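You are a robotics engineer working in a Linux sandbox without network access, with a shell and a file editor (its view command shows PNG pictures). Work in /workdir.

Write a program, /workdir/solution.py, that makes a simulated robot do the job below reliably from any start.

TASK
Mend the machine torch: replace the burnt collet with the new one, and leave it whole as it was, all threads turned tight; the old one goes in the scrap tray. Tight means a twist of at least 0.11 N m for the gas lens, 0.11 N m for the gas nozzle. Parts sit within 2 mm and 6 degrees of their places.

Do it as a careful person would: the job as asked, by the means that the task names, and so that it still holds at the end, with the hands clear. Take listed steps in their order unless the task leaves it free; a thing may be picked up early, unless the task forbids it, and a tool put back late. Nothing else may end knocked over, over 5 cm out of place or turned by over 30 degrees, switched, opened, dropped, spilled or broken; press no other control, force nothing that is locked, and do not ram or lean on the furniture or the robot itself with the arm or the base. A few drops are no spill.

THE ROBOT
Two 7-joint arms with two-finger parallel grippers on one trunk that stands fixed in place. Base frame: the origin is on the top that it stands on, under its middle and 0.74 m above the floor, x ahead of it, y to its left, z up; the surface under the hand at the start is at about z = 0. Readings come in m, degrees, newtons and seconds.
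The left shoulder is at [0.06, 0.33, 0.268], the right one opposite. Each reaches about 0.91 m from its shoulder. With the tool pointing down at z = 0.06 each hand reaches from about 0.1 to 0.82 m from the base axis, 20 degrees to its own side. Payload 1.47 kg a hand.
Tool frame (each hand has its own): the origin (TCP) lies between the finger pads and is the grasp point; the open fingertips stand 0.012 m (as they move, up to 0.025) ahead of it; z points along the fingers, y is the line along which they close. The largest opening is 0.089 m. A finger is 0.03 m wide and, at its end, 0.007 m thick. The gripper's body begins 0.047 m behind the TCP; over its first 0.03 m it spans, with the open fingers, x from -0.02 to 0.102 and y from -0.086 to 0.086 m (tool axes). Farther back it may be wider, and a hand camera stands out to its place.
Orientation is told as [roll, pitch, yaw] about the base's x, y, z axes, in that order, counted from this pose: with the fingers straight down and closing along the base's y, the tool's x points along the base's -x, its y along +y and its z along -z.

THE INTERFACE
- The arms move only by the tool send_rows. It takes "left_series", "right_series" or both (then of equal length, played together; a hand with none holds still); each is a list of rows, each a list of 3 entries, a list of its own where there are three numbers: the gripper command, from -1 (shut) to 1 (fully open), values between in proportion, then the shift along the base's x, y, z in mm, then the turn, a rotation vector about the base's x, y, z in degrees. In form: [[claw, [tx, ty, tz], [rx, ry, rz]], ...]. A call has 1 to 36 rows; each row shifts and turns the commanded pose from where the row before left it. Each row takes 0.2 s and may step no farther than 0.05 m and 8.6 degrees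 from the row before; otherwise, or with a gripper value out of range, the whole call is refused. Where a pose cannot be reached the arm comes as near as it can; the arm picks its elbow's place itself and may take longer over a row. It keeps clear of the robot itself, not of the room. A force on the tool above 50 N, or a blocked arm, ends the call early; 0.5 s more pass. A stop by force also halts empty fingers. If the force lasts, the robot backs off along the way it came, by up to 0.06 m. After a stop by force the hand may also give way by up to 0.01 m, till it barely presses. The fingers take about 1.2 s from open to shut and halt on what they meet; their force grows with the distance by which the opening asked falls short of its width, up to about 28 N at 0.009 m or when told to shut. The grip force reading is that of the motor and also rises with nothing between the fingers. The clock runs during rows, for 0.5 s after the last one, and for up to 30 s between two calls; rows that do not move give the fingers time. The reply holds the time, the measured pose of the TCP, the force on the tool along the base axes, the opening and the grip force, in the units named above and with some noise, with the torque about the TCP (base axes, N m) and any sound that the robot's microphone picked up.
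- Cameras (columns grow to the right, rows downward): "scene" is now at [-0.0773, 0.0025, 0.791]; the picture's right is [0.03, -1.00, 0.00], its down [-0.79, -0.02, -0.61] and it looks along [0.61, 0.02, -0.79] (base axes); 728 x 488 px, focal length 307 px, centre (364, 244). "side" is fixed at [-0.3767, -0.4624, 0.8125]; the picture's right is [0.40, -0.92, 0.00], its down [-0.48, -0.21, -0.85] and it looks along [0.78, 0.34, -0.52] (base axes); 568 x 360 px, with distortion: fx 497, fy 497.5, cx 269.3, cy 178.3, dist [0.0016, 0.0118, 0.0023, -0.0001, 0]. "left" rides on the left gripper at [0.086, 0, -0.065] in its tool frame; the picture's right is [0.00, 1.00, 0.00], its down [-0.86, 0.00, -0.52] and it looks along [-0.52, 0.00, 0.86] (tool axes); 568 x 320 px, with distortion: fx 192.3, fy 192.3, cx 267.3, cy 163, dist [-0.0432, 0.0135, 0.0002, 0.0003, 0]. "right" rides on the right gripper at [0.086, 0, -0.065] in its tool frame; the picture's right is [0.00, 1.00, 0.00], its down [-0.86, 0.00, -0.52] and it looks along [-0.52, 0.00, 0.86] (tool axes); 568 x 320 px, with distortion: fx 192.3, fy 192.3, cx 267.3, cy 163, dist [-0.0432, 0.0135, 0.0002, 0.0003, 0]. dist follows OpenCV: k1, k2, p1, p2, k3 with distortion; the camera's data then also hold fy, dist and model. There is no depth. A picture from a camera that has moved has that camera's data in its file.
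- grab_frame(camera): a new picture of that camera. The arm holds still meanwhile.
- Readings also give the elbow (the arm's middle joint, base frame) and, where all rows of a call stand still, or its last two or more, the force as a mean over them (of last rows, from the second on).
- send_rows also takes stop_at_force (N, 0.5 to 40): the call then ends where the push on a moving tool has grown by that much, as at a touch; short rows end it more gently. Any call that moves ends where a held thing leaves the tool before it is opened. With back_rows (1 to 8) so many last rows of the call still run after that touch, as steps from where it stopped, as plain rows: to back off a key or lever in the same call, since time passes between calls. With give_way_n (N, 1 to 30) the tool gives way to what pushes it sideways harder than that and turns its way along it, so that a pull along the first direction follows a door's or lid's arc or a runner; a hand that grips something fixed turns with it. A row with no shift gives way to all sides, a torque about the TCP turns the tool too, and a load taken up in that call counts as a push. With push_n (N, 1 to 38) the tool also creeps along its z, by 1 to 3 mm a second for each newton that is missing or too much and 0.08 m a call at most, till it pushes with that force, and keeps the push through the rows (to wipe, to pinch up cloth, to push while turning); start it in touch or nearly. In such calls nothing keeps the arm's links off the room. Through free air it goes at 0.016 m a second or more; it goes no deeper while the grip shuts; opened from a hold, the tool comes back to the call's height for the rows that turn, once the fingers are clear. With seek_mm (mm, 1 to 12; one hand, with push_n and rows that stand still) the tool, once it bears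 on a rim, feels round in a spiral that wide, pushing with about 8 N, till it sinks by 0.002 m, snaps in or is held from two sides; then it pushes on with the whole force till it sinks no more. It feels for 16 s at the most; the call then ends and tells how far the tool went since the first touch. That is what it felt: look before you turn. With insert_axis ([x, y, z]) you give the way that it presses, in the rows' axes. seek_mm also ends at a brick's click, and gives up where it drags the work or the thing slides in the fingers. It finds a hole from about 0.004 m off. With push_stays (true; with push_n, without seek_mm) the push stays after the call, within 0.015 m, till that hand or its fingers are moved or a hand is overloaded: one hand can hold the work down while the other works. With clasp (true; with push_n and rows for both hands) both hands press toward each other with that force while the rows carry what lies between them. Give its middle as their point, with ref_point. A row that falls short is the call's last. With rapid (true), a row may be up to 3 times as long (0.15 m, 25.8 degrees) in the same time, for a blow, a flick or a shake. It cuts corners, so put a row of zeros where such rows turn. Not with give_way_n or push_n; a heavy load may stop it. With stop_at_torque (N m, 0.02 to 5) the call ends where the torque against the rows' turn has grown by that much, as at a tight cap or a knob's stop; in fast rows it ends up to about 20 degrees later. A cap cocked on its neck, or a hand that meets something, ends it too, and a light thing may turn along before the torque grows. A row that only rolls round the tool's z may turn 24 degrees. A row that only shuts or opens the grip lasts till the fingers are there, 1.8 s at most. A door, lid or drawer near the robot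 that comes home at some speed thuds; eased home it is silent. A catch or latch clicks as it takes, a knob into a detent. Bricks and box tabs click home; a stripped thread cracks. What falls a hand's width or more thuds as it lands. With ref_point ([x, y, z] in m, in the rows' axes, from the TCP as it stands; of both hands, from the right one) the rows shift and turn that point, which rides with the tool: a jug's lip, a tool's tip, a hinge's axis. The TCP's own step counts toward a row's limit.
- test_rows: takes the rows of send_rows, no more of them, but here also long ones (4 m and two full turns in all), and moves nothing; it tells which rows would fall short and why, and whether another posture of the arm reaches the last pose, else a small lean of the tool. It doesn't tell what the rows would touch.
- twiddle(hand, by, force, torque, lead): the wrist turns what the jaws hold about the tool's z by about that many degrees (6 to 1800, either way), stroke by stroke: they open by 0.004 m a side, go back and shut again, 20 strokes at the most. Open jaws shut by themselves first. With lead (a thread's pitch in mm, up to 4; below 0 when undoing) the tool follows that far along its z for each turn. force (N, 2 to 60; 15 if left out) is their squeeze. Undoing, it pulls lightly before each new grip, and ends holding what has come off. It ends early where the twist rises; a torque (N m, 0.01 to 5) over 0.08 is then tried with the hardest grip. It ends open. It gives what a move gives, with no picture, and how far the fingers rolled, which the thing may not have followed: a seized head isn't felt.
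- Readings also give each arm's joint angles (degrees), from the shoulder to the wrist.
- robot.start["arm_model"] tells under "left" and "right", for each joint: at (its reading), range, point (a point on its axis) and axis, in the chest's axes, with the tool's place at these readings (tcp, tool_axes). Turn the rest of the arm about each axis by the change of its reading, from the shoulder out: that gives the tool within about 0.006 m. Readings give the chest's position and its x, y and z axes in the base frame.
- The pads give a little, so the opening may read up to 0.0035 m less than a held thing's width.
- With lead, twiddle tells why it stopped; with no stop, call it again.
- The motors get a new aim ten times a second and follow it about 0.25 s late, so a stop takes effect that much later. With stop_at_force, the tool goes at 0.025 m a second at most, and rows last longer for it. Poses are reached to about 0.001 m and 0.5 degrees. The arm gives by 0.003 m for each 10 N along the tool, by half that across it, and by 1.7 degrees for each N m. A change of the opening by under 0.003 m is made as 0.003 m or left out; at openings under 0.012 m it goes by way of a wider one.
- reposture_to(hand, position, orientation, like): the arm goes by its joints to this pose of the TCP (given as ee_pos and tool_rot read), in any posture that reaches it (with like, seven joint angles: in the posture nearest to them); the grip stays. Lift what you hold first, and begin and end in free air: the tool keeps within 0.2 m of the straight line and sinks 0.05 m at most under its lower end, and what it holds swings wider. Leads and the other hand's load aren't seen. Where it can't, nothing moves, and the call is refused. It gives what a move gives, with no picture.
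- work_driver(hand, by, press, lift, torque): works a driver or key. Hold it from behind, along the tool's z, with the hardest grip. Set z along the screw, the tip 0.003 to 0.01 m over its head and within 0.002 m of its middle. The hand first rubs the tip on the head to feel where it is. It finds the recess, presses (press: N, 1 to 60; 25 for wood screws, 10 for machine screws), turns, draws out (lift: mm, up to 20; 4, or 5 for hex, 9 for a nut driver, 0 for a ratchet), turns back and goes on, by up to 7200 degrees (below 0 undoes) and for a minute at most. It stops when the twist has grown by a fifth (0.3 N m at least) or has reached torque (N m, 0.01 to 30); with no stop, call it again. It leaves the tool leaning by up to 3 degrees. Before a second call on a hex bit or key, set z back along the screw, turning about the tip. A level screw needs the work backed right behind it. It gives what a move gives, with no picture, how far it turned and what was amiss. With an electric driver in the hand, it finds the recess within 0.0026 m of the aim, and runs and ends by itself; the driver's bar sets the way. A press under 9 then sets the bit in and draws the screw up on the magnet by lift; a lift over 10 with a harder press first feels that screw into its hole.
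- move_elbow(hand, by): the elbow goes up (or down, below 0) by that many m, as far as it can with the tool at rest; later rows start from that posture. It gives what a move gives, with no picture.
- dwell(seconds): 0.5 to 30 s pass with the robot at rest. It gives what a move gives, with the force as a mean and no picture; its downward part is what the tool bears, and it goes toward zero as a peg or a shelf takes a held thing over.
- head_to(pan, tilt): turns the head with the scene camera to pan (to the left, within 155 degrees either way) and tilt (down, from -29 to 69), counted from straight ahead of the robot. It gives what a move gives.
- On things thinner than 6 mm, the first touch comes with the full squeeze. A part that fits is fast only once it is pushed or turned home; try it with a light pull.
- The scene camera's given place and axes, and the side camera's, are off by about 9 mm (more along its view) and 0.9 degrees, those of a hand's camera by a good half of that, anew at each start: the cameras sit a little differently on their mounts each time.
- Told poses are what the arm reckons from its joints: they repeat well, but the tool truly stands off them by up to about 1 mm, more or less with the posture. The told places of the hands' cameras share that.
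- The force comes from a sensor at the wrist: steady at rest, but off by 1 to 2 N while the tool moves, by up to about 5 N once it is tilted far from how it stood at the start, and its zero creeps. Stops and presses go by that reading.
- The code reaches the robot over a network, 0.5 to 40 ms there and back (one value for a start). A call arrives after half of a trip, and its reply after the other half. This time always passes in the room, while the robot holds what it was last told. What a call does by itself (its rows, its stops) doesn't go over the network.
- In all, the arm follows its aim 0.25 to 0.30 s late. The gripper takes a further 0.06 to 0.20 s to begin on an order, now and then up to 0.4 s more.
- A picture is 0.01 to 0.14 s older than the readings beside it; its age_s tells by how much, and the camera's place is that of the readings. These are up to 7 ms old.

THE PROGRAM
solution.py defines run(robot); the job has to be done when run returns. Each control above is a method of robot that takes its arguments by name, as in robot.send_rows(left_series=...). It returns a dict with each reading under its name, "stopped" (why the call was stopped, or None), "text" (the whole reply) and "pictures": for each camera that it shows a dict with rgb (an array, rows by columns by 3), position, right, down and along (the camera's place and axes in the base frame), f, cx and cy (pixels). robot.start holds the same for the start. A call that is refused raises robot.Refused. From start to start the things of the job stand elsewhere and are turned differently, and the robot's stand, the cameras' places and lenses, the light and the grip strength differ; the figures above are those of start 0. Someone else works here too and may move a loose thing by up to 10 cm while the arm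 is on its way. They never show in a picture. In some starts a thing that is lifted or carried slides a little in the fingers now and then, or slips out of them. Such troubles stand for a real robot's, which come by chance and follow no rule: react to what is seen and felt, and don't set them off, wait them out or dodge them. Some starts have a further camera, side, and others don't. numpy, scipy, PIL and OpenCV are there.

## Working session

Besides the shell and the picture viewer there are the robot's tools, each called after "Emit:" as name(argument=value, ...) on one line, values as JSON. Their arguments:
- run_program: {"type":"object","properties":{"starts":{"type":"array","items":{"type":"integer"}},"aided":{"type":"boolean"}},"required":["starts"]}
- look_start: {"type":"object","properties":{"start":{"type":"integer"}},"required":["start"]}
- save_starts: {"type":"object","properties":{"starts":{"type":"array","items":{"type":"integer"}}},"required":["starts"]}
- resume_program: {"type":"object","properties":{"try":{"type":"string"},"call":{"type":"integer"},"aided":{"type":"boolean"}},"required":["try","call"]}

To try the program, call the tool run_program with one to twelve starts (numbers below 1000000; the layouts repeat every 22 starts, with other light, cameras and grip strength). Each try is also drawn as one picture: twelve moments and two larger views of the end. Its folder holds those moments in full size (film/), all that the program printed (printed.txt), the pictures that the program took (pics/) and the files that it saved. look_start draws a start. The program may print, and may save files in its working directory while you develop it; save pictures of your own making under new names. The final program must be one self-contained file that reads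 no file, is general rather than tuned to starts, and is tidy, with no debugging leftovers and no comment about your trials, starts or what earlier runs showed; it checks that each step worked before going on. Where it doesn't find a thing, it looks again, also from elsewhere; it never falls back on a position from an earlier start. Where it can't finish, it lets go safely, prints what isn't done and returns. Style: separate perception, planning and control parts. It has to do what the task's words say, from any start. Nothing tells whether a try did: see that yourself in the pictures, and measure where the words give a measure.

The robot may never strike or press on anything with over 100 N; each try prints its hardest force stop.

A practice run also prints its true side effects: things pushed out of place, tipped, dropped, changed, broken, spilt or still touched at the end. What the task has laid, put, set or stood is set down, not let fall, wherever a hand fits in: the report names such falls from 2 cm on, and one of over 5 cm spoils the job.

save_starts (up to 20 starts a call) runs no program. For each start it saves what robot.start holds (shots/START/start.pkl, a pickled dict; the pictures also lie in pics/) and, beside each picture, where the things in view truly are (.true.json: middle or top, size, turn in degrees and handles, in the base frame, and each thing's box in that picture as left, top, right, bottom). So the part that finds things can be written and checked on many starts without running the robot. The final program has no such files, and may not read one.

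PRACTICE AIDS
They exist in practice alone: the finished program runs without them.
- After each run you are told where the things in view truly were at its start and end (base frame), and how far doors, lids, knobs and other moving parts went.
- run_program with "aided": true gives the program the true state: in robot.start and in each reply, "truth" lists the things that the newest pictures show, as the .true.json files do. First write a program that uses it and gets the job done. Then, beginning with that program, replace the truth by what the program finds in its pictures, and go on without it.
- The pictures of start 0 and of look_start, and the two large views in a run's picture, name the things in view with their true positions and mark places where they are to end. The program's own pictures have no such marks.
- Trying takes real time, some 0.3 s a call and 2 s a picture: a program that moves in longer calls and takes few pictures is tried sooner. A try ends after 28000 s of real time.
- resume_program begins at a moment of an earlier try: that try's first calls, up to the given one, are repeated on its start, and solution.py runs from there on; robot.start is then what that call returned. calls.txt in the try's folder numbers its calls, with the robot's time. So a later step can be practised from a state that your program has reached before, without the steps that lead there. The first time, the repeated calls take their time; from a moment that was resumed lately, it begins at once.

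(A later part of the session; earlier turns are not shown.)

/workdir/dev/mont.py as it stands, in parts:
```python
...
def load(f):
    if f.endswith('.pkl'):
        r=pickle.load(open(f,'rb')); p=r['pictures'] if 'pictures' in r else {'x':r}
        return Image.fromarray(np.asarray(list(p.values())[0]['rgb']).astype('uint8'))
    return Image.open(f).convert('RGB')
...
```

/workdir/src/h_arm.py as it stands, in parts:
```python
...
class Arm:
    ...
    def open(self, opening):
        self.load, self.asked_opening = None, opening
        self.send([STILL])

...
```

```bash
cd /workdir; cat src/g_plan.py src/h_arm.py
```

```text
# ----------------------------------------------------------------------------
# Planning
# ----------------------------------------------------------------------------

FINGER_REACH = 0.0245    # from the TCP to the tips of nearly shut fingers
FINGER_ROOM = 0.016     # how much wider than a part the fingers open round it
FULL_OPENING = 0.0887
WRIST_BACK, WRIST_ASIDE, ARM_STRETCH = 0.247, 0.076, 0.632
MOST_SWING = 115.0      # of the hand's camera, from pointing away from the shoulder


def tool_axes(yaw, tilt=0.0):
    """The fingers point down, tilted toward the camera's side, which lies at `yaw`."""
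    return turn("z", yaw) @ turn("y", -tilt) @ np.diag([1.0, -1.0, -1.0])


def tilt_of(tool):
    return float(np.degrees(np.arccos(np.clip(-tool.axes[2, 2], -1, 1))))


def upright(pose):
    return pose.axes[2, 2] > 0.9


def hand_balls(opening):
    """Balls (x, y, z, radius) that fill out the hand, in the tool's frame."""
    balls = [(0.086, 0, -0.068, 0.024), (0.05, 0, -0.085, 0.015),
             (0, 0, -0.13, 0.048), (0, 0, -0.18, 0.045), (0, 0, -0.24, 0.05)]
    for side in (-1, 1):
        balls += [(x, side * (opening / 2 + 0.004), z, 0.0045)
                  for x in (-0.011, 0, 0.011) for z in (0.019, 0.010, 0.001)]
        balls += [(x, side * (opening / 2 + 0.007), -0.012, 0.009) for x in (-0.007, 0.007)]
        balls += [(0, side * (opening / 2 + 0.013), -0.030, 0.017),
                  (0, side * (opening / 2 + 0.022), -0.058, 0.020), (0, side * 0.02, -0.09, 0.04)]
    return np.array(balls)


def held_balls(part, grip):
    corners = np.vstack([piece[::4] if len(piece) > 8 else piece for piece in part.shape])
    return np.column_stack([grip(corners), np.zeros(len(corners))])


def between(start, end, spin, share):
    """The pose part way along a straight move that turns by `spin` about the vertical."""
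    rest = turn("z", -spin) @ end.axes @ start.axes.T
    lean = Rotation.from_rotvec(share * Rotation.from_matrix(rest).as_rotvec()).as_matrix()
    return Pose(start.place + share * (end.place - start.place), turn("z", share * spin) @ lean @ start.axes)


class Planner:
    """Chooses one arm's poses and ways among the things in `world` (thing: pose)."""

    def __init__(self, side, shoulders, world):
        self.side, self.world = side, world
        self.shoulder = shoulders[side]
        self.fixtures = [(HEAD_POST, Pose())] + [(ARM_FOOT, Pose.level(*at[:2])) for at in shoulders.values()]

    def bearing(self, place):
        return heading(place - self.shoulder)

    def swing(self, tool):
        return wrap(tool.yaw - self.bearing(tool.place))

    def stretch(self, tool):
        """How far the arm's two long links have to span."""
        along = tool.axes[:, 2]
        back = self.shoulder - (tool.place - WRIST_BACK * along)
        axial = back @ along
        return float(np.hypot(np.linalg.norm(back - axial * along) - WRIST_ASIDE, axial))

    def reaches(self, tool):
        return self.stretch(tool) <= ARM_STRETCH and apart(tool.place, self.shoulder) > 0.19

    def gaps(self, tools, balls, skip=()):
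        """For each pose, the room between the hand and forearm and each thing but those to skip."""
        centres = []
        for tool in tools:
            wrist = tool((0, 0, -WRIST_BACK))
            forearm = wrist + np.outer((0.12, 0.24, 0.36, 0.48), self.shoulder + 0.2 * UP - wrist)
            centres.append(np.vstack([tool(balls[:, :3]), forearm]))
        centres, radii = np.vstack(centres), np.concatenate([balls[:, 3], np.full(4, 0.055)])
        things = [item for item in self.world.items() if item[0] not in skip] + self.fixtures
        return np.column_stack([(thing.distance(pose.inverse()(centres)).reshape(len(tools), -1) - radii).min(1)
                                for thing, pose in things])

    def costs(self, tools, opening, skip=(), rise=0.0):
        """How awkward each pose is, with room to rise from it; infinite if it can't be taken."""
        costs = np.full(len(tools), np.inf)
        fit = [k for k, tool in enumerate(tools)
               if abs(self.swing(tool)) <= MOST_SWING and self.reaches(tool) and self.reaches(tool.raised(rise))]
        if fit:
            balls = hand_balls(opening)
            gaps = self.gaps([tools[k].raised(h) for k in fit for h in (0, rise)], balls, skip)
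            for k, gap in zip(fit, gaps.reshape(len(fit), 2, -1).min(1)):
                tool = tools[k]
                over_bench = (tool(balls[:, :3])[:, 2] - balls[:, 3]).min()
                if gap.min() > 0.002 and over_bench > -0.001:
                    costs[k] = (4 * (np.maximum(1 - gap / 0.035, 0) ** 2).sum() + (tilt_of(tool) / 12) ** 2
                                + 0.5 * (self.swing(tool) / MOST_SWING) ** 2
                                + max(self.stretch(tool) - 0.60, 0) / 0.04)
        return costs

    def best(self, tools, opening, skip=(), rise=0.0):
        """The least awkward of these poses, and its cost."""
        costs = self.costs(tools, opening, skip, rise)
        return tools[int(np.argmin(costs))], float(costs.min())

    def placing(self, part, grip, berth):
        """The tool's pose that holds the part at its berth, and the cost of it."""
        spins = range(0, 360, 15) if berth.any_way_round else berth.spins
        tools = [berth.pose * Pose(axes=turn("z", spin)) * grip.inverse() for spin in spins]
        return self.best(tools, part.width + FINGER_ROOM, {part, *berth.support}, berth.entry)

    def grasp(self, part, origin, berth):
        """The best grasp for taking the part from one berth to another, and its cost."""
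        chosen = None, np.inf
        for tools in grasps(part, origin.pose):
            tool, cost = self.best(tools, part.width + FINGER_ROOM, {part, *origin.support}, origin.entry)
            if cost < chosen[1]:
                cost += self.placing(part, grip_on(part, origin.pose, tool), berth)[1]
                chosen = min(chosen, (tool, cost), key=lambda option: option[1])
        return chosen

    def within_reach(self, tool):
        """This pose, drawn in toward the shoulder as far as it has to be."""
        inward = turn("z", self.bearing(tool.place)) @ (-0.005, 0, 0)
        while self.stretch(tool) > ARM_STRETCH and apart(tool.place, self.shoulder) > 0.3:
            tool = tool.shifted(inward)
        return tool

    def way(self, start, goal, swing, balls, skip=()):
        """Legs (pose, spin) up, across and down, no higher than keeps the hand clear.

        `swing` is the camera's present swing, with the full turns that the wrist has made.
        """
        spin = wrap(self.bearing(goal.place) - self.bearing(start.place)) + self.swing(goal) - swing
        wanted = np.minimum(self.gaps([start, goal], balls, skip).min(0) - 0.003, 0.025)
        options = []
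        for height in np.arange(min(start.place[2], goal.place[2]), 0.46, 0.03):
            first, second = (self.within_reach(end.raised(max(height - end.place[2], 0))) for end in (start, goal))
            legs = [(first, 0.0), (second, spin), (goal, 0.0)]
            tools = [tool for begin, (end, turning) in zip((start, first, second), legs)
                     for tool in steps(begin, end, turning, 0.012)]
            options.append(((self.gaps(tools, balls, skip) - wanted).min(), legs))
            if options[-1][0] >= 0:
                break
        return max(options, key=lambda option: option[0])[1]

    def rest_pose(self):
        """Out to its own side, clear of the work and of the scene camera's view."""
        bearing = 65.0 * np.sign(self.shoulder[1])
        place = self.shoulder + turn("z", bearing) @ (0.33, 0, 0.15)
        return Pose(place, tool_axes(bearing - 90.0 * np.sign(bearing)))

    def free_spot(self, part, torch):
        """A place near the torch where the part can stand, with room for the hand round it."""
        spots = [torch * Pose.level(x, y) for x in np.arange(-0.14, 0.13, 0.02) for y in np.arange(-0.14, 0.15, 0.02)]
        feet = np.array([spot.place for spot in spots])
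        room = np.min([thing.distance(pose.inverse()(feet + 0.005 * UP))
                       for thing, pose in [*self.world.items(), *self.fixtures] if thing is not part], axis=0)
        scores = []
        for spot, gap in zip(spots, room):
            over = Pose(spot.place + 0.15 * UP, tool_axes(0))
            scores.append(min(gap, 0.075) - 0.1 * apart(spot.place, torch.place)
                          - 2 * max(self.stretch(over) - 0.59, 0) - max(0.28 - apart(spot.place, self.shoulder), 0)
                          - max(0.2 - apart(spot.place, (0, 0)), 0))
        return spots[int(np.argmax(scores))]


def steps(start, end, spin, length, angle=8.0):
    """Poses evenly along a straight move, no farther apart than this; the last is its end."""
    rest = Rotation.from_matrix(turn("z", -spin) @ end.axes @ start.axes.T).magnitude()
    count = max(np.linalg.norm(end.place - start.place) / length, (abs(spin) + np.degrees(rest)) / angle, 1)
    count = int(np.ceil(count))
    return [between(start, end, spin, (k + 1) / count) for k in range(count)]


@dataclass
class Berth:
    """Where a part stands or is to stand."""
    pose: Pose
    entry: float = 0.015        # how far over it the part is free to move sideways
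    support: tuple = ()         # the things that the fingers have to come close to
    fitted: bool = False        # whether the part goes into or onto something
    any_way_round: bool = True
    spins: tuple = (0,)


def grasps(part, pose):
    """Lists of grasps of a part, each list with one tilt, the easiest first."""
    if upright(pose):
        yaws = range(0, 360, 15) if part.round else (pose.yaw, pose.yaw + 180)
        for tilt in (0,) if part.thread else (0, 10, 20, 30, 40):
            tips = pose((0, 0, part.pinch + 0.005 * np.tan(np.radians(tilt))))
            yield [Pose(tips, tool_axes(yaw, tilt)) * Pose((0, 0, -FINGER_REACH)) for yaw in yaws]


def grip_on(part, pose, tool):
    """The part's pose in the tool's frame once the fingers have shut on it and centred it."""
    grip = tool.inverse() * pose
    return grip.shifted((0, -grip((0, 0, part.pinch))[1], 0))


# ----------------------------------------------------------------------------
# Control
# ----------------------------------------------------------------------------

STILL = (np.zeros(3), np.zeros(3))
MOST_ROWS = 36


class Arm:
    """Moves one arm and its gripper. `aim` is the commanded pose and `tool` the measured one."""

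    def __init__(self, robot, side, planner):
        self.robot, self.side, self.planner = robot, side, planner
        self.readings = robot.start
        self.aim, self.asked_opening = self.tool, self.opening
        self.load, self.grip = None, None
        model = robot.start["arm_model"][side]
        self.wrist_sense = -np.sign(np.dot(model["axis"][6], model["tool_axes"][2]))

    def reading(self, name):
        return np.array(self.readings[f"{self.side}_{name}"], float)

    @property
    def tool(self):
        axes = Rotation.from_euler("xyz", self.reading("tool_rot"), degrees=True).as_matrix()
        return Pose(self.reading("ee_pos"), axes @ np.diag([-1.0, 1.0, -1.0]))

    @property
    def opening(self):
        return float(self.reading("width"))

    @property
    def swing(self):
        """The camera's swing from pointing away from the shoulder, as the wrist is wound."""
        wound = self.wrist_sense * self.reading("joint angles")[6]
        return wound + wrap(self.planner.swing(self.tool) - wound)

    def holds(self, part):
        return part.width - 0.0032 < self.opening < part.width + 0.004

    def send(self, moves, **options):
        """Plays (shift, turn) rows, and tells whether something stopped them."""
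        claw = float(np.clip(2 * self.asked_opening / FULL_OPENING - 1, -1, 1))
        for first in range(0, len(moves), MOST_ROWS):
            batch, before = moves[first:first + MOST_ROWS], self.aim
            rows = [[claw, (1000 * shift).tolist(), spin.tolist()] for shift, spin in batch]
            self.readings = self.robot.send_rows(**{f"{self.side}_series": rows}, **options)
            for shift, spin in batch:
                self.aim = Pose(self.aim.place + shift,
                                Rotation.from_rotvec(spin, degrees=True).as_matrix() @ self.aim.axes)
            stopped = self.readings["stopped"]
            if stopped and "on the row's line" in stopped:
                way = self.aim.place - before.place
                self.aim = before.shifted(way * ((self.tool.place - before.place) @ way) / (way @ way + 1e-12))
            elif stopped or "push_n" in options or np.linalg.norm(self.aim.place - self.tool.place) > 0.005:
                self.aim = self.tool
            if self.load and not self.holds(self.load):
                part, self.load = self.load, None
                raise Setback(f"the {part.name} has left the fingers")
            if stopped:
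                return True
        return False

    def follow(self, legs, pace=0.04, **options):
        """Goes straight from pose to pose; each leg is (pose, spin about the vertical)."""
        tools = [self.aim]
        for goal, spin in legs:
            tools += steps(tools[-1], goal, spin, pace) + [goal]
        moves = [(b.place - a.place, Rotation.from_matrix(b.axes @ a.axes.T).as_rotvec(degrees=True))
                 for a, b in zip(tools, tools[1:])]
        return self.send(moves, **options)

    def move(self, goal, pace=0.03):
        if self.follow([(goal, wrap(goal.yaw - self.aim.yaw))], pace):
            raise Setback("the hand has met something")

    def true_up(self):
        """After a free upright move, any sideways gap from the aim is an error in keeping track of it."""
        tool = self.tool
        self.aim = Pose((*tool.place[:2], self.aim.place[2]), turn("z", self.aim.yaw - tool.yaw) @ tool.axes)

    def travel(self, goal):
        """Goes round and over the things on the bench to this pose."""
        balls = hand_balls(self.opening)
        if self.load:
            balls = np.vstack([balls, held_balls(self.load, self.grip)])
        legs = self.planner.way(self.aim, goal, self.swing, balls, {self.load})
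        if self.follow(legs, 0.03 if self.load else 0.04):
            raise Setback("the hand has met something")
        if np.linalg.norm(self.tool.place - goal.place) > 0.004:
            raise Setback("the arm has fallen short")

    def feel(self, goal, force, pace=0.005):
        """Goes slowly toward the goal, and tells whether it touched something on the way."""
        return self.follow([(goal, wrap(goal.yaw - self.aim.yaw))], pace, stop_at_force=force)

    def seek(self, force=6):
        """Feels round in a spiral till the held part sinks, then pushes it home."""
        self.send([STILL] * 2, push_n=force, seek_mm=4, insert_axis=[0, 0, -1])

    def roll(self, degrees, rate, lead=0.0, **options):
        """Turns about the vertical, rising by `lead` for each turn to the left."""
        count = int(np.ceil(abs(degrees) / rate))
        row = (lead * degrees / 360 / max(count, 1) * UP, degrees / max(count, 1) * UP)
        return self.send([row] * count + [STILL], **options)

    def twist(self, count=3):
        """The mean torque with which the held part resists a turn to the right."""
        torques = []
        for _ in range(count):
            self.send([STILL])
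            torques.append(self.reading("wrist_torque")[2])
        return float(np.mean(torques))

    def open(self, opening):
        self.load, self.asked_opening = None, opening
        self.send([STILL])

    def shut_on(self, part, grip):
        self.asked_opening = 0.0
        self.send([STILL])
        if not self.holds(part):
            raise Setback(f"the fingers have missed the {part.name}")
        self.load, self.grip = part, grip
```

```bash
cd /workdir; cat src/i_job.py dev/aided.py dev/base.py dev/build.sh dev/dry.py dev/truths.py
```

```text
# ----------------------------------------------------------------------------
# The job
# ----------------------------------------------------------------------------

STROKE = 220.0
TIGHT = 0.11
TRAY_FLOOR = 0.004
SMALL_HOLE, HOLE_DEPTH = (0.05, 0, 0.030), 0.024


class Job:
    def __init__(self, robot):
        self.robot, self.world, self.berths = robot, {}, {}
        start = robot.start
        shoulders = {side: np.add(start["chest position"], start["arm_model"][side]["point"][0])
                     for side in ("left", "right")}
        self.arms = [Arm(robot, side, Planner(side, shoulders, self.world)) for side in shoulders]
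        self.arm = self.main = None
        self.eyes = Eyes(robot, self.world)
        self.steps = [(GUIDE, self.bench, "take the wire guide off"),
                      (NOZZLE, self.bench, "unscrew the gas nozzle"),
                      (LENS, self.bench, "unscrew the gas lens"),
                      (ELECTRODE, self.holder, "pull the electrode out"),
                      (OLD_COLLET, self.tray, "put the burnt collet in the scrap tray"),
                      (NEW_COLLET, self.seat, "fit the new collet"),
                      (ELECTRODE, self.seat, "fit the electrode"),
                      (LENS, self.seat, "screw the gas lens on"),
                      (NOZZLE, self.seat, "screw the gas nozzle on"),
                      (GUIDE, self.seat, "fit the wire guide")]

    def mend(self):
        self.survey()
        while self.steps:
            self.transfer(*self.steps[0])
            self.steps.pop(0)
        self.arm.travel(self.arm.planner.rest_pose())

    # Where parts go

    def seat(self, part):
        return Berth(self.world[TORCH] * Pose(part.seat), part.entry + 0.007, (TORCH, *self.fitted()), True, part.round)

    def bench(self, part):
        return Berth(self.arm.planner.free_spot(part, self.world[TORCH]), any_way_round=part.round,
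                     spins=range(0, 360, 15))

    def holder(self, part):
        return Berth(self.world[HOLDER] * Pose(SMALL_HOLE).raised(-HOLE_DEPTH), HOLE_DEPTH + 0.008, (HOLDER,), True)

    def tray(self, part):
        return Berth(self.world[TRAY].raised(TRAY_FLOOR), 0.03, (TRAY,))

    def fitted(self):
        return [part for part, berth in self.berths.items() if TORCH in berth.support]

    def settle(self, part, berth):
        self.berths[part], self.world[part] = berth, berth.pose

    # Looking about

    def survey(self):
        for arm in self.arms:
            arm.move(arm.aim.raised(max(0.4 - arm.aim.place[2], 0)))
            arm.travel(arm.planner.rest_pose())
        self.eyes.survey()
        top = Pose(self.world[TORCH].place + 0.2 * UP, tool_axes(0))
        self.seat_all()
        self.main = min(self.arms, key=lambda arm: arm.planner.stretch(top))
        self.use(self.main)

    def seat_all(self):
        for part in (OLD_COLLET, ELECTRODE, LENS, NOZZLE, GUIDE):
            self.settle(part, self.seat(part))
        self.settle(NEW_COLLET, Berth(self.world[NEW_COLLET]))

    def use(self, arm):
        """Brings this arm to the work and the other to rest; its camera is calibrated on the torch."""
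        if self.arm not in (None, arm):
            self.arm.travel(self.arm.planner.rest_pose())
        self.arm = arm
        if arm.side not in self.eyes.mounts:
            views = []
            torch = self.world[TORCH].place
            for swing, height in ((-105, 0.23), (-50, 0.19), (0, 0.25), (50, 0.19), (105, 0.23)):
                over = Pose(torch + height * UP, tool_axes(arm.planner.bearing(torch) + swing))
                arm.travel(arm.planner.within_reach(over))
                views.append(self.eyes.hand(arm))
            self.eyes.calibrate(arm.side, views)
            for part in self.fitted():
                self.settle(part, self.seat(part))

    # Moving parts

    def transfer(self, part, destination, words):
        for _ in range(4):
            try:
                self.pick(part, destination(part))
                self.put(part, destination)
                print(f"Done: {words}.")
                return
            except Setback as setback:
                print(f"Trying again, since {setback}.")
                self.recover(part)
        raise Trouble(f"the {part.name} could not be moved")

    def pick(self, part, berth):
        origin = self.berths[part]
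        options = [(arm, *arm.planner.grasp(part, origin, berth)) for arm in self.arms]
        arm, grasp, cost = min(options, key=lambda option: option[2] + 3 * (option[0] is not self.main))
        if not np.isfinite(cost):
            raise Trouble(f"no hand can take the {part.name} where it has to go")
        self.use(arm)
        over = max(piece[:, 2].max() for piece in part.shape) - part.pinch + 0.012
        arm.open(part.width + FINGER_ROOM + 0.004)
        arm.travel(arm.planner.within_reach(grasp.raised(over)))
        found = self.eyes.locate(part, self.eyes.hand(arm))
        if found is None:
            raise Setback(f"the {part.name} is not where it was")
        if TORCH not in origin.support:
            if apart(found.place, origin.pose.place) > 0.006:
                raise Setback(f"the {part.name} has been moved")
            if not part.round:
                grasp = found * origin.pose.inverse() * grasp
            else:
                grasp = grasp.shifted(found.place - origin.pose.place)
            origin.pose = self.world[part] = found
        arm.move(grasp.raised(over - 0.006))
        if arm.feel(grasp, 4):
            raise Setback(f"a finger has met something by the {part.name}")
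        arm.shut_on(part, grip_on(part, origin.pose, arm.tool))
        if part.thread and TORCH in origin.support:
            self.unscrew(part, grasp)
        self.eyes.note_grip(arm, self.eyes.hand(arm))
        clear = arm.aim.raised(origin.pose.place[2] + origin.entry - (arm.tool * arm.grip).place[2])
        if arm.feel(clear, 8):
            raise Setback(f"the {part.name} has stuck")
        del self.world[part], self.berths[part]

    def put(self, part, destination):
        arm, berth = self.arm, destination(part)
        goal, cost = arm.planner.placing(part, arm.grip, berth)
        if not np.isfinite(cost):
            raise Setback(f"the {part.name} can't be put down from this grasp")
        arm.travel(goal.raised(berth.entry + 0.004))
        if self.eyes.check_grip(arm, self.eyes.hand(arm)):
            berth = destination(part) if berth.support else berth
            goal, cost = arm.planner.placing(part, arm.grip, berth)
            arm.travel(goal.raised(berth.entry + 0.004))
            self.eyes.check_grip(arm, self.eyes.hand(arm))
        if berth.fitted:
            self.insert(part, goal.raised(part.thread), berth.entry - part.thread)
        else:
            arm.move(goal.raised(0.007))
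            if not arm.feel(goal.raised(-0.008), 2, 0.002):
                raise Setback(f"the {part.name} has not met the ground")
        if part.thread and berth.fitted:
            self.screw_on(part, goal)
        resting = goal * arm.grip
        self.eyes.hand(arm)
        arm.open(part.width + FINGER_ROOM + 0.004)
        self.settle(part, replace(berth, pose=resting))
        arm.move(arm.planner.within_reach(arm.aim.raised(
            max(piece[:, 2].max() for piece in part.shape) - part.pinch + 0.012)))
        if self.eyes.locate(part, self.eyes.hand(arm)) is None:
            raise Setback(f"the {part.name} does not stand where it was put")

    def insert(self, part, goal, entry):
        """Lowers the part to the goal; where it bears on a rim, it feels for the way in."""
        arm = self.arm
        for _ in range(3):
            arm.move(goal.raised(entry - 0.003))
            arm.true_up()
            arm.feel(goal.raised(-0.006), 3, 0.004)
            if arm.tool.place[2] - goal.place[2] > 0.003:
                arm.seek()
            print("   short", arm.tool.place - goal.place)
            if arm.tool.place[2] - goal.place[2] < 0.003:
                return
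            arm.move(arm.aim.raised(goal.place[2] + entry + 0.005 - arm.aim.place[2]))
        raise Setback(f"the {part.name} has not gone home")

    def rewind(self, part, place, swing):
        """Lets go of a threaded part and takes it again with the wrist turned to this swing."""
        arm, grip = self.arm, self.arm.grip
        arm.open(part.width + 0.014)
        arm.roll(swing - arm.swing, 23)
        arm.move(Pose(place, tool_axes(arm.aim.yaw)))
        arm.shut_on(part, grip)

    def unscrew(self, part, grasp):
        arm, turned = self.arm, 0.0
        for _ in range(12):
            stroke = STROKE / 2 - arm.swing
            arm.roll(stroke, 15, THREAD_PITCH)
            turned += stroke
            if turned * THREAD_PITCH / 360 > part.thread and not arm.feel(arm.aim.raised(0.005), 3, 0.0025):
                return
            self.rewind(part, grasp.place + min(turned * THREAD_PITCH / 360, part.thread) * UP, -STROKE / 2)
        raise Trouble(f"the {part.name} does not come off its thread")

    def screw_on(self, part, goal):
        arm, turned = self.arm, 0.0
        for _ in range(10):
            self.rewind(part, goal.place + max(part.thread - turned * THREAD_PITCH / 360, 0) * UP, STROKE / 2)
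            before = arm.swing
            seated = arm.roll(-STROKE, 12, THREAD_PITCH, stop_at_torque=0.07)
            turned += before - arm.swing
            if seated and self.tighten(part, goal):
                return
        raise Trouble(f"the {part.name} does not come tight")

    def tighten(self, part, goal):
        """Turns on by small steps till the part resists well over the twist asked, or the fingers slip."""
        arm, twists = self.arm, []
        if arm.swing < -STROKE / 2 + 10:
            self.rewind(part, goal.place, 0)
        for _ in range(7):
            arm.roll(-4, 2)
            twists.append(arm.twist())
            if len(twists) > 2 and min(twists[-2:]) > 2 * TIGHT:
                break
        print("twists", np.round(twists, 2))
        return np.mean(twists[-3:]) > 1.1 * TIGHT

    def recover(self, part):
        arm = self.arm
        if arm.load:
            raise Trouble("holding")
        arm.open(min(arm.opening + 0.02, 0.06))
        arm.move(arm.planner.within_reach(arm.aim.raised(0.07)))
        self.eyes.hand(arm)
        pose = self.eyes.search(part, arm)
        if apart(pose.place, self.seat(part).pose.place) < 0.005:
            self.settle(part, self.seat(part))
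        elif part is ELECTRODE and upright(pose):
            self.settle(part, self.holder(part))
        else:
            self.settle(part, Berth(pose))


def run(robot):
    job = Job(robot)
    try:
        job.mend()
    except (Trouble, Setback, robot.Refused) as trouble:
        print(f"Stopped, since {trouble}. Not done: {'; '.join(words for *_, words in job.steps)}.")


# ---- development only: perception from the truth
import pickle, time, traceback
np.set_printoptions(precision=4,suppress=True,linewidth=200)
NAMES={ELECTRODE:'pointed tungsten electrode'}
def tname(t): return NAMES.get(t,t.name)
def true_pose(thing,t):
    c=np.array(t['centre']); z=t['foot_top_z'][0]
    if thing is GUIDE: return Pose.level(c[0],c[1],z,t['yaw'])*Pose((0.013,0,0))
    if t['tilt']>20: return Pose(c,turn('z',t['yaw'])@turn('y',t['tilt']))
    return Pose.level(c[0],c[1],z,t['yaw'])
class Eyes:
    def __init__(s,robot,world):
        s.current=None; s.robot,s.world,s.mounts,s.truth,s.n=robot,world,{},{},0; s.take(robot.start)
    def take(s,r):
        s.seen={t['name']:t for t in r.get('truth',[]) if 'centre' in t}
        for n,t in s.seen.items():
            o=s.truth.get(n)
            if o and (n in('scrap tray','spares holder','slotted block','leaflet','insulator ring') or n!=s.current) and np.abs(np.subtract(o['centre'],t['centre'])).max()>0.003: print('   MOVED',n,o['centre'],t['centre'],t['yaw'],t['tilt'])
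        s.truth.update(s.seen)
    def grab(s,cam,arm=None):
        s.current=arm and arm.load and tname(arm.load); r=s.robot.grab_frame(camera=cam); s.take(r); s.n+=1
        extra={}
        if arm: extra=dict(tool=(arm.tool.place,arm.tool.axes),opening=arm.opening,load=arm.load and arm.load.name,grip=arm.load and (arm.grip.place,arm.grip.axes))
        r=dict(r); r['pictures']={k:dict(v,rgb=cv2.imencode('.png',np.asarray(v['rgb']))[1]) for k,v in r['pictures'].items()}
        pickle.dump(dict(r,**extra,tag=traceback.extract_stack()[-3].name),open('v%03d.pkl'%s.n,'wb'))
        if arm and arm.load and tname(arm.load) in s.seen:
            t=s.seen[tname(arm.load)]; g=arm.tool.inverse()*true_pose(arm.load,t)
            print('   v%03d'%s.n,'held',arm.load.name,'off(mm,tool)',np.round(1000*(g.place-arm.grip.place),1),'tilt',t['tilt'],'yaw',t['yaw'],'z',t['foot_top_z'])
    def hand(s,arm): s.grab(arm.side,arm)
    def survey(s):
        s.grab('scene'); s.fill()
        p=s.world[TORCH].place
        s.robot.head_to(pan=heading(p),tilt=float(min(np.degrees(np.arctan2(0.8,np.hypot(p[0],p[1])+0.08)),69)))
        s.grab('scene'); s.fill()
    def fill(s):
        T=s.truth
        s.world[TORCH]=Pose.level(*T['gas nozzle']['centre'][:2],0,T['wire guide']['yaw'])
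        for t in (HOLDER,TRAY,SLOTTED_BLOCK,LEAFLET,NEW_COLLET):
            if t.name in T: s.world[t]=true_pose(t,T[t.name])
    def calibrate(s,side,views):
        if not s.mounts: s.fill()
        s.mounts[side]=0
    def locate(s,part,view):
        t=s.seen.get(tname(part)); print('   v%03d locate'%s.n,part.name,t and (t['centre'],t['yaw'],t['tilt'],t['foot_top_z']))
        if not t or t['tilt']>20: return None
        return true_pose(part,t)
    def note_grip(s,arm,view): pass
    def check_grip(s,arm,view):
        t=s.seen.get(tname(arm.load)); changed=False
        for th in (HOLDER,TRAY):
            if th.name in s.seen and apart(s.seen[th.name]['centre'],s.world[th].place)>0.003: s.world[th]=true_pose(th,s.seen[th.name]); changed=True
        if t:
            g=arm.tool.inverse()*true_pose(arm.load,t); d=g.place-arm.grip.place; d[1]=0
            if np.linalg.norm(d)>0.0022: print('   SLID',d,t); arm.grip=arm.grip.shifted(d); changed=True
        return changed
    def search(s,part,arm):
        s.grab('scene'); t=s.truth[tname(part)]; print('   search',tname(part) in s.seen,t); return true_pose(part,t)
_send=Arm.send
def send(self,moves,**o):
    try: return _send(self,moves,**o)
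    finally:
        l=self.readings;h=self.side; st=traceback.extract_stack()
        extra=' | '.join(x for x in l['text'].split('\n') if not x.startswith(('clock','left_','right_','chest','head','left joints','right joints')))
        print('     ',h[0],'/'.join(f.name for f in st[-4:-1]),len(moves),'t',l['clock'],'p',l[h+'_ee_pos'],'r',l[h+'_tool_rot'],'F',l[h+'_force'],'Tz',l[h+'_wrist_torque'][2],'w',l[h+'_width'],'j',[int(a) for a in l[h+'_joint angles']],extra[:400])
Arm.send=send
import pickle,glob,json,os,time
_src=''.join(open(f).read() for f in sorted(glob.glob('/workdir/src/*.py')))
exec(compile(_src,'solution','exec'))
from PIL import Image,ImageDraw
np.set_printoptions(precision=4,suppress=True,linewidth=200)
def V(f,cal=None,own=()):
    r=pickle.load(open(f,'rb')); return View(list(r['pictures'].values())[0],cal,own)
def overlay(v,items,win=None,s=4,margin=15):
    if win is None: win=v.window([p for sh,po,_ in items for p in placed(sh,po)],margin)
    im=Image.fromarray(np.clip(crop(v.image,win)*120,0,255).astype('uint8')); im=im.resize((im.width*s,im.height*s),Image.BICUBIC); d=ImageDraw.Draw(im)
    for sh,po,hid in items:
        pts,_=outline(v,sh,po,hid)
        if len(pts):
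            for u,w in (v.project(po(pts))-win[:2]+0.5)*s: d.point([u,w],fill=(0,255,0)); d.point([u-1,w],fill=(0,255,0))
    return im
def sheet(ims,n=4,out='/tmp/m.png',labels=None):
    w=max(i.width for i in ims);h=max(i.height for i in ims)
    W=Image.new('RGB',(w*n,h*((len(ims)+n-1)//n))); d=ImageDraw.Draw(W)
    for k,i in enumerate(ims):
        W.paste(i,((k%n)*w,(k//n)*h))
        if labels: d.text(((k%n)*w+2,(k//n)*h+2),str(labels[k]),fill=(255,255,0))
    W.save(out)
#!/bin/bash
cd /workdir; cat src/*.py "$@" > solution.py; python3 -c "import ast;ast.parse(open('solution.py').read())"
# plan-only dry run on the saved starts
import sys; sys.path.insert(0,'/workdir/dev')
exec(open('/workdir/dev/base.py').read())
from truths import truth
exec(open('/workdir/dev/aided.py').read().split('class Eyes')[0])
class Eyes:
    def __init__(s,*a): s.mounts={}
class R: pass
for s in map(int,sys.argv[1:]):
    T=truth(s); T2=truth((s+22)) if s+22<40 else {}
    for k,v in T2.items(): T.setdefault(k,v)
    r=R(); r.start=pickle.load(open(f'/workdir/shots/{s}/start.pkl','rb')); j=Job(r); w=j.world
    w[TORCH]=Pose.level(*T['gas nozzle']['centre'][:2],0,T['wire guide']['yaw'])
    w[HOLDER]=w[TORCH]*Pose((-.19,.005,0)); w[TRAY]=w[TORCH]*Pose((-.21,.125,0)); w[SLOTTED_BLOCK]=w[TORCH]*Pose((-.2,-.15,0)); w[LEAFLET]=w[TORCH]*Pose((0,.26,0))
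    for t in (HOLDER,TRAY,SLOTTED_BLOCK,LEAFLET,NEW_COLLET):
        if t.name in T: w[t]=true_pose(t,T[t.name])
    j.seat_all(); top=Pose(w[TORCH].place+0.2*UP,tool_axes(0)); j.arm=j.main=min(j.arms,key=lambda a:a.planner.stretch(top))
    print('start',s,j.arm.side); t0=time.time()
    for part,dest,words in j.steps:
        b=dest(part); o=j.berths[part]
        opts=[(a,*a.planner.grasp(part,o,b)) for a in j.arms]
        a,g,c=min(opts,key=lambda x:x[2]+3*(x[0] is not j.main))
        if not np.isfinite(c): print('   FAIL',words); break
        j.arm=a; grip=grip_on(part,o.pose,g); del w[part],j.berths[part]; b=dest(part); p,c2=a.planner.placing(part,grip,b)
        print('   %-14s'%part.name,a.side[0],'cost %.1f %.1f'%(c-c2,c2),'tilt %2.0f'%tilt_of(g),'swing %4.0f %4.0f'%(a.planner.swing(g),a.planner.swing(p)),g.place,p.place,'stretch %.3f %.3f'%(a.planner.stretch(g),a.planner.stretch(p)))
        j.settle(part,replace(b,pose=p*grip))
    print('   time %.1f'%(time.time()-t0))
import json,glob,pickle
import numpy as np
def truth(s):
    T={}
    for f in sorted(glob.glob(f'/workdir/shots/{s}/pics/*.true.json')):
        for t in json.load(open(f))['things']:
            T.setdefault(t['name'],t)
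    return T
if __name__=='__main__':
  for s in range(40):
    T=truth(s); st=pickle.load(open(f'/workdir/shots/{s}/start.pkl','rb'))
    def g(n):
        t=T.get(n)
        return '%6.3f %6.3f %4d'%(t['centre'][0],t['centre'][1],t['yaw']) if t else ' '*18
    print('%2d'%s,'|',g('gas nozzle'),'|',g('wire guide')[-4:],'|',g('new collet')[:13],'|',g('spares holder'),'|',g('scrap tray'),'|',g('slotted block')[:13],'|',g('leaflet'),'|','side' in st['pictures'], sorted(set(T)-{'gas nozzle','wire guide','new collet','spares holder','scrap tray','slotted block','leaflet','scrap','insulator ring'}))
```

```bash
cd /workdir; ls runs/018_start223 | head -20; for d in runs/018_start*; do echo "== $d"; grep -E "MOVED|SLID|Trying|Stopped|twists|short|search" $d/printed.txt | cut -c1-170; done
```

```text
calls.txt
film
film.png
pics
printed.txt
solution.py
v001.pkl
v002.pkl
v003.pkl
v004.pkl
v005.pkl
v006.pkl
v007.pkl
v008.pkl
v009.pkl
v010.pkl
v011.pkl
v012.pkl
v013.pkl
v014.pkl
== runs/018_start223
   SLID [-0.0008  0.      0.003 ] {'name': 'gas nozzle', 'centre': [0.548, -0.145, 0.046], 'size': [0.036, 0.036, 0.054], 'yaw': 22.0, 'tilt': 0, 'foot_top_z': [0.019, 0.
Trying again, since the arm has fallen short.
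Stopped, since holding. Not done: unscrew the gas nozzle; unscrew the gas lens; pull the electrode out; put the burnt collet in the scrap tray; fit the new collet; fit th
== runs/018_start225
Trying again, since the arm has fallen short.
Stopped, since holding. Not done: unscrew the gas nozzle; unscrew the gas lens; pull the electrode out; put the burnt collet in the scrap tray; fit the new collet; fit th
== runs/018_start226
   SLID [0.0012 0.     0.0023] {'name': 'gas nozzle', 'centre': [0.551, -0.144, 0.046], 'size': [0.036, 0.036, 0.054], 'yaw': 24.0, 'tilt': 0, 'foot_top_z': [0.019, 0.073
   SLID [0.0005 0.     0.0035] {'name': 'gas lens', 'centre': [0.55, -0.084, 0.033], 'size': [0.022, 0.022, 0.026], 'yaw': 81.0, 'tilt': 0, 'foot_top_z': [0.019, 0.046]}
   short [-0.0005  0.0011  0.0003]
   short [-0.0002  0.0002  0.0001]
   short [ 0.0003  0.0004 -0.0005]
   short [-0.0003 -0.0003  0.0001]
twists [-0.01  0.    0.06  0.01  0.12  0.14  0.17]
   short [-0.0002 -0.0004  0.0002]
twists [0.15 0.22 0.29 0.37]
   short [-0.0005 -0.0007 -0.    ]
== runs/018_start229
Stopped, since the gas nozzle does not come off its thread. Not done: unscrew the gas nozzle; unscrew the gas lens; pull the electrode out; put the burnt collet in the sc
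== runs/018_start231
   SLID [-0.0008  0.      0.0032] {'name': 'gas nozzle', 'centre': [0.54, 0.094, 0.045], 'size': [0.036, 0.036, 0.054], 'yaw': 35.0, 'tilt': 0, 'foot_top_z': [0.018, 0.07
   SLID [0.0004 0.     0.0038] {'name': 'gas lens', 'centre': [0.501, -0.144, 0.032], 'size': [0.022, 0.022, 0.026], 'yaw': 5.0, 'tilt': 0, 'foot_top_z': [0.019, 0.046]}
   short [ 0.0005 -0.0005  0.0007]
   short [ 0.     -0.0005  0.    ]
   short [-0.0001 -0.     -0.0007]
   short [ 0.0002 -0.0003 -0.0001]
twists [ 0.05  0.1   0.09  0.08  0.11 -0.    0.18]
twists [0.31 0.22 0.21 0.12 0.13 0.09 0.04]
twists [0.34 0.21 0.11 0.13 0.06 0.06 0.04]
twists [0.33 0.25 0.23]
   short [ 0.     -0.0005  0.    ]
twists [0.09 0.16 0.15 0.38 0.33]
   short [ 0.     -0.0001 -0.0001]
== runs/018_start233
   SLID [-0.0004  0.      0.0032] {'name': 'gas nozzle', 'centre': [0.5, -0.145, 0.046], 'size': [0.036, 0.036, 0.054], 'yaw': 21.0, 'tilt': 0, 'foot_top_z': [0.019, 0.07
Trying again, since the arm has fallen short.
Stopped, since holding. Not done: unscrew the gas nozzle; unscrew the gas lens; pull the electrode out; put the burnt collet in the scrap tray; fit the new collet; fit th
== runs/018_start234
   SLID [0.0025 0.     0.0025] {'name': 'gas nozzle', 'centre': [0.365, -0.016, 0.047], 'size': [0.036, 0.036, 0.054], 'yaw': -40.0, 'tilt': 0, 'foot_top_z': [0.02, 0.074
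   SLID [0.0027 0.     0.0022] {'name': 'gas lens', 'centre': [0.366, -0.22, 0.033], 'size': [0.022, 0.022, 0.026], 'yaw': -176.0, 'tilt': 1, 'foot_top_z': [0.02, 0.046]}
   short [-0.0047  0.004  -0.0009]
   MOVED spares holder [0.23, 0.09, 0.015] [0.226, 0.093, 0.015] -91.0 0
   short [ 0.0002  0.0006 -0.0002]
   short [-0.0001 -0.001  -0.0009]
   short [0.0004 0.0007 0.0019]
twists [-0.01 -0.02  0.09  0.11  0.14  0.13  0.28]
   short [-0.0004  0.0003  0.0028]
twists [0.08 0.02 0.34 0.29]
   short [-0.0011 -0.0004  0.0008]
== runs/018_start235
   SLID [0.0022 0.     0.002 ] {'name': 'gas nozzle', 'centre': [0.584, -0.046, 0.047], 'size': [0.036, 0.036, 0.054], 'yaw': -161.0, 'tilt': 0, 'foot_top_z': [0.02, 0.07
   SLID [0.0029 0.     0.0027] {'name': 'gas lens', 'centre': [0.503, 0.197, 0.032], 'size': [0.022, 0.022, 0.026], 'yaw': -86.0, 'tilt': 0, 'foot_top_z': [0.019, 0.045]}
   short [0.0006 0.001  0.0005]
   short [-0.0008 -0.0003  0.0015]
   short [ 0.0007  0.0004 -0.0007]
   short [ 0.0002 -0.0003 -0.0002]
twists [0.08 0.09 0.14 0.14 0.15 0.25 0.18]
   short [-0.     -0.0003  0.0004]
twists [ 0.24  0.26  0.15  0.16  0.08  0.05 -0.01]
twists [0.24 0.19 0.18 0.07 0.13 0.07 0.19]
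   short [ 0.0002 -0.0007  0.0001]
== runs/018_start236
   SLID [-0.0025  0.      0.0048] {'name': 'wire guide', 'centre': [0.636, -0.15, 0.05], 'size': [0.053, 0.036, 0.07], 'yaw': 15.0, 'tilt': 3, 'foot_top_z': [0.013, 0.086
   SLID [-0.001   0.      0.0036] {'name': 'gas nozzle', 'centre': [0.549, -0.147, 0.046], 'size': [0.036, 0.036, 0.054], 'yaw': 23.0, 'tilt': 0, 'foot_top_z': [0.018, 0.
Trying again, since the arm has fallen short.
Stopped, since holding. Not done: unscrew the gas lens; pull the electrode out; put the burnt collet in the scrap tray; fit the new collet; fit the electrode; screw the g
== runs/018_start237
Trying again, since the arm has fallen short.
Stopped, since holding. Not done: unscrew the gas lens; pull the electrode out; put the burnt collet in the scrap tray; fit the new collet; fit the electrode; screw the g
== runs/018_start239
   SLID [0.0002 0.     0.0026] {'name': 'gas nozzle', 'centre': [0.346, -0.219, 0.047], 'size': [0.036, 0.036, 0.054], 'yaw': -101.0, 'tilt': 0, 'foot_top_z': [0.02, 0.07
Trying again, since the arm has fallen short.
Stopped, since holding. Not done: unscrew the gas lens; pull the electrode out; put the burnt collet in the scrap tray; fit the new collet; fit the electrode; screw the g
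== runs/018_start240
   SLID [-0.0019  0.      0.0025] {'name': 'gas nozzle', 'centre': [0.548, -0.147, 0.046], 'size': [0.036, 0.036, 0.054], 'yaw': 23.0, 'tilt': 0, 'foot_top_z': [0.019, 0.
   SLID [-0.0024  0.      0.0029] {'name': 'gas lens', 'centre': [0.548, 0.094, 0.032], 'size': [0.022, 0.022, 0.026], 'yaw': -40.0, 'tilt': 0, 'foot_top_z': [0.019, 0.04
   short [-0.0007  0.0002 -0.0012]
   MOVED spares holder [0.46, -0.02, 0.015] [0.457, -0.021, 0.015] 0.0 0
Trying again, since the arm has fallen short.
   search True {'name': 'burnt collet', 'centre': [0.65, -0.026, 0.102], 'size': [0.013, 0.013, 0.031], 'yaw': 0.0, 'tilt': 0, 'foot_top_z': [0.086, 0.117]}
Trying again, since the burnt collet has stuck.
Stopped, since holding. Not done: put the burnt collet in the scrap tray; fit the new collet; fit the electrode; screw the gas lens on; screw the gas nozzle on; fit the w
```

```bash
cd /workdir; cut -c1-330 runs/018_start223/printed.txt | sed -n 1,200p | grep -v "^$" | sed -e 's/ j \[[^]]*\]//' | sed -n 18,75p
```

```text
      r put/travel/follow 15 t 50.2 p [0.6433, -0.146, 0.0521] r [0.0, 9.9, -164.6] F [0.4, -0.2, -0.7] Tz 0.01 w 0.036 
   v010 held wire guide off(mm,tool) [-0.7 -0.2 -0.3] tilt 0 yaw 15.0 z [0.018, 0.088]
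      r put/move/follow 2 t 51.2 p [0.6438, -0.1457, 0.0404] r [0.0, 9.9, -164.7] F [0.1, -0.3, -1.0] Tz 0.01 w 0.036 
      r put/feel/follow 9 t 52.7 p [0.6442, -0.1451, 0.0345] r [0.0, 9.9, -164.6] F [0.5, 0.2, -0.1] Tz 0.01 w 0.036 stopped in row 5 (right hand): the force on the tool changed by as much as was asked; the commanded pose now lies on the row's line, as far along as the tool got
   v011 held wire guide off(mm,tool) [-0.9  0.7  0. ] tilt 0 yaw 15.0 z [0.0, 0.07]
      r transfer/put/open 1 t 53.9 p [0.6442, -0.1452, 0.0344] r [0.0, 9.9, -164.6] F [0.2, -0.1, 0.0] Tz 0.01 w 0.0557 
      r put/move/follow 4 t 55.2 p [0.6432, -0.1456, 0.1061] r [0.0, 9.9, -164.6] F [0.2, -0.3, -0.4] Tz 0.01 w 0.0557 
   v012 locate wire guide ([0.636, -0.148, 0.035], 15.0, 0, [0.0, 0.07])
Done: take the wire guide off.
      r transfer/pick/open 1 t 56.0 p [0.6433, -0.1456, 0.1062] r [0.0, 9.9, -164.6] F [0.0, -0.4, -0.4] Tz 0.01 w 0.0557 
      r pick/travel/follow 12 t 59.0 p [0.6487, -0.0249, 0.1812] r [0.1, -0.2, -150.0] F [0.1, 0.2, 0.1] Tz 0.0 w 0.0557 
   v013 locate gas nozzle ([0.65, -0.025, 0.118], 0.0, 0, [0.091, 0.145])
      r pick/move/follow 2 t 59.9 p [0.6489, -0.0248, 0.1753] r [0.0, -0.2, -150.0] F [0.3, -0.2, 0.2] Tz 0.0 w 0.0557 
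      r pick/feel/follow 11 t 62.7 p [0.6491, -0.0245, 0.1269] r [0.0, -0.2, -150.0] F [-0.1, 0.1, 0.1] Tz 0.01 w 0.0557 
      r transfer/pick/shut_on 1 t 64.5 p [0.6493, -0.0252, 0.1264] r [0.1, -0.2, -150.0] F [-1.5, -3.4, 0.4] Tz -0.03 w 0.036 
      r pick/unscrew/roll 9 t 66.9 p [0.6506, -0.0253, 0.1268] r [0.0, -0.3, -42.7] F [5.8, 0.4, 0.2] Tz -0.01 w 0.036 
      r unscrew/rewind/open 1 t 68.4 p [0.6506, -0.0252, 0.1268] r [0.0, -0.3, -42.5] F [-0.1, -0.2, 0.0] Tz 0.0 w 0.0499 
      r unscrew/rewind/roll 11 t 71.2 p [0.6489, -0.0245, 0.1272] r [0.2, -0.1, 97.4] F [0.1, -0.1, -0.2] Tz -0.01 w 0.0499 
      r rewind/move/follow 2 t 72.1 p [0.6489, -0.0243, 0.1273] r [0.2, -0.1, 97.3] F [-0.3, -0.3, -0.1] Tz 0.0 w 0.0499 
      r unscrew/rewind/shut_on 1 t 73.4 p [0.6499, -0.024, 0.1272] r [0.0, -0.2, 97.3] F [2.6, 0.8, 0.0] Tz 0.02 w 0.0351 
      r pick/unscrew/roll 16 t 77.2 p [0.6503, -0.0252, 0.1283] r [0.1, -0.1, -42.6] F [1.6, -1.9, -1.9] Tz 0.01 w 0.0351 
      r unscrew/rewind/open 1 t 78.3 p [0.6493, -0.0248, 0.1284] r [0.1, -0.1, -42.6] F [-0.1, 0.1, 0.0] Tz 0.0 w 0.0505 
      r unscrew/rewind/roll 11 t 81.2 p [0.6489, -0.0243, 0.1289] r [0.1, 0.0, 97.5] F [0.0, -0.2, 0.0] Tz 0.0 w 0.0505 
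      r rewind/move/follow 2 t 82.1 p [0.6488, -0.0243, 0.1284] r [0.2, 0.0, 97.6] F [-0.2, 0.0, -0.2] Tz 0.0 w 0.0505 
      r unscrew/rewind/shut_on 1 t 84.0 p [0.6499, -0.0245, 0.1287] r [-0.1, -0.1, 97.2] F [2.7, 0.7, 0.2] Tz -0.02 w 0.0357 
      r pick/unscrew/roll 16 t 87.7 p [0.6501, -0.025, 0.1296] r [0.1, -0.1, -42.5] F [3.8, -0.8, -1.9] Tz -0.02 w 0.0357 
      r unscrew/rewind/open 1 t 89.3 p [0.65, -0.0249, 0.1296] r [0.1, -0.1, -42.4] F [-0.1, -0.1, 0.0] Tz 0.0 w 0.0496 
      r unscrew/rewind/roll 11 t 92.0 p [0.6492, -0.0243, 0.13] r [0.0, 0.0, 97.2] F [0.1, -0.2, 0.4] Tz 0.0 w 0.0496 
      r rewind/move/follow 2 t 93.0 p [0.6493, -0.0243, 0.1306] r [0.0, 0.0, 97.3] F [0.0, 0.1, 0.0] Tz -0.01 w 0.0496 
      r unscrew/rewind/shut_on 1 t 94.1 p [0.6499, -0.0241, 0.1308] r [-0.1, -0.1, 97.3] F [2.3, 0.8, 0.0] Tz 0.0 w 0.036 
      r pick/unscrew/roll 16 t 97.8 p [0.6504, -0.0251, 0.1317] r [0.0, -0.2, -42.7] F [3.0, -1.6, -0.8] Tz -0.02 w 0.036 
      r unscrew/rewind/open 1 t 99.0 p [0.6488, -0.0246, 0.1317] r [0.0, -0.2, -42.7] F [-0.2, -0.1, -0.3] Tz 0.0 w 0.0499 
      r unscrew/rewind/roll 11 t 101.7 p [0.6493, -0.0245, 0.1323] r [0.0, 0.2, 97.4] F [0.2, -0.3, -0.3] Tz 0.0 w 0.0499 
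      r rewind/move/follow 2 t 102.6 p [0.6492, -0.0244, 0.1321] r [0.0, 0.2, 97.5] F [0.1, -0.4, 0.1] Tz 0.0 w 0.0499 
      r unscrew/rewind/shut_on 1 t 104.0 p [0.6499, -0.0244, 0.1322] r [-0.1, 0.2, 97.5] F [2.4, 1.1, 0.1] Tz -0.01 w 0.0351 
      r pick/unscrew/roll 16 t 107.7 p [0.6503, -0.0251, 0.133] r [0.0, 0.0, -42.6] F [2.3, -0.6, -0.4] Tz 0.0 w 0.0351 
      r unscrew/rewind/open 1 t 108.8 p [0.6485, -0.0245, 0.1333] r [0.1, 0.0, -42.5] F [-0.3, 0.0, 0.0] Tz -0.01 w 0.0505 
      r unscrew/rewind/roll 11 t 111.6 p [0.6486, -0.0246, 0.1336] r [-0.1, -0.2, 96.9] F [-0.1, -0.4, -0.1] Tz -0.01 w 0.0505 
      r rewind/move/follow 2 t 112.5 p [0.6487, -0.0248, 0.1335] r [-0.1, -0.2, 97.0] F [-0.1, -0.1, 0.0] Tz 0.0 w 0.0505 
      r unscrew/rewind/shut_on 1 t 113.8 p [0.6502, -0.0247, 0.1335] r [-0.2, -0.2, 97.0] F [2.6, 0.5, -0.1] Tz -0.01 w 0.0357 
      r pick/unscrew/roll 16 t 117.7 p [0.6496, -0.0249, 0.1348] r [0.3, 0.0, -42.3] F [3.8, 0.0, -1.2] Tz 0.0 w 0.0357 
      r unscrew/feel/follow 4 t 119.0 p [0.6489, -0.0244, 0.1397] r [0.0, 0.2, -42.4] F [0.1, -0.2, -0.4] Tz 0.0 w 0.0357 
   v014 held gas nozzle off(mm,tool) [-1.3 -0.4  2.8] tilt 0 yaw 129.0 z [0.101, 0.155]
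      r pick/feel/follow 13 t 122.2 p [0.6489, -0.0245, 0.196] r [0.1, 0.1, -42.5] F [-0.1, -0.3, -1.0] Tz 0.0 w 0.0357 
      r put/travel/follow 23 t 127.4 p [0.5479, -0.1444, 0.0579] r [0.1, -0.1, -149.8] F [0.1, -0.2, -0.6] Tz 0.0 w 0.0357 
   v015 held gas nozzle off(mm,tool) [-0.8  0.5  3. ] tilt 0 yaw 22.0 z [0.019, 0.074]
   SLID [-0.0008  0.      0.003 ] {'name': 'gas nozzle', 'centre': [0.548, -0.145, 0.046], 'size': [0.036, 0.036, 0.054], 'yaw': 22.0, 'tilt': 0, 'foot_top_z': [0.019, 0.074]}
      r put/travel/follow 7 t 129.4 p [0.549, -0.1445, 0.0617] r [0.0, -0.1, -164.9] F [0.0, -0.2, -0.8] Tz -0.01 w 0.0357 
Trying again, since the arm has fallen short.
Stopped, since holding. Not done: unscrew the gas nozzle; unscrew the gas lens; pull the electrode out; put the burnt collet in the scrap tray; fit the new collet; fit the electrode; screw the gas lens on; screw the gas nozzle on; fit the wire guide.
```

```bash
cd /workdir; sed -n 28,50p runs/018_start223/calls.txt | cut -c1-400; python3 - <<'E'
import pickle
r=pickle.load(open('/workdir/runs/018_start223/v014.pkl','rb')); print(r['text'][:1500]); print(r.keys())
E
```

```text
28 51.2 s send_rows
29 52.7 s send_rows
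30 52.7 s grab_frame
31 53.9 s send_rows
32 55.2 s send_rows
33 55.2 s grab_frame
34 56.0 s send_rows
35 59.0 s send_rows
36 59.0 s grab_frame
37 59.9 s send_rows
38 62.7 s send_rows
39 64.5 s send_rows
40 66.9 s send_rows
41 68.4 s send_rows
42 71.2 s send_rows
43 72.1 s send_rows
44 73.4 s send_rows
45 77.2 s send_rows
46 78.3 s send_rows
47 81.2 s send_rows
48 82.1 s send_rows
49 84.0 s send_rows
50 87.7 s send_rows
taken
dict_keys(['stopped', 'text', 'taken', 'truth', 'pictures', 'tool', 'opening', 'load', 'grip', 'tag'])
```

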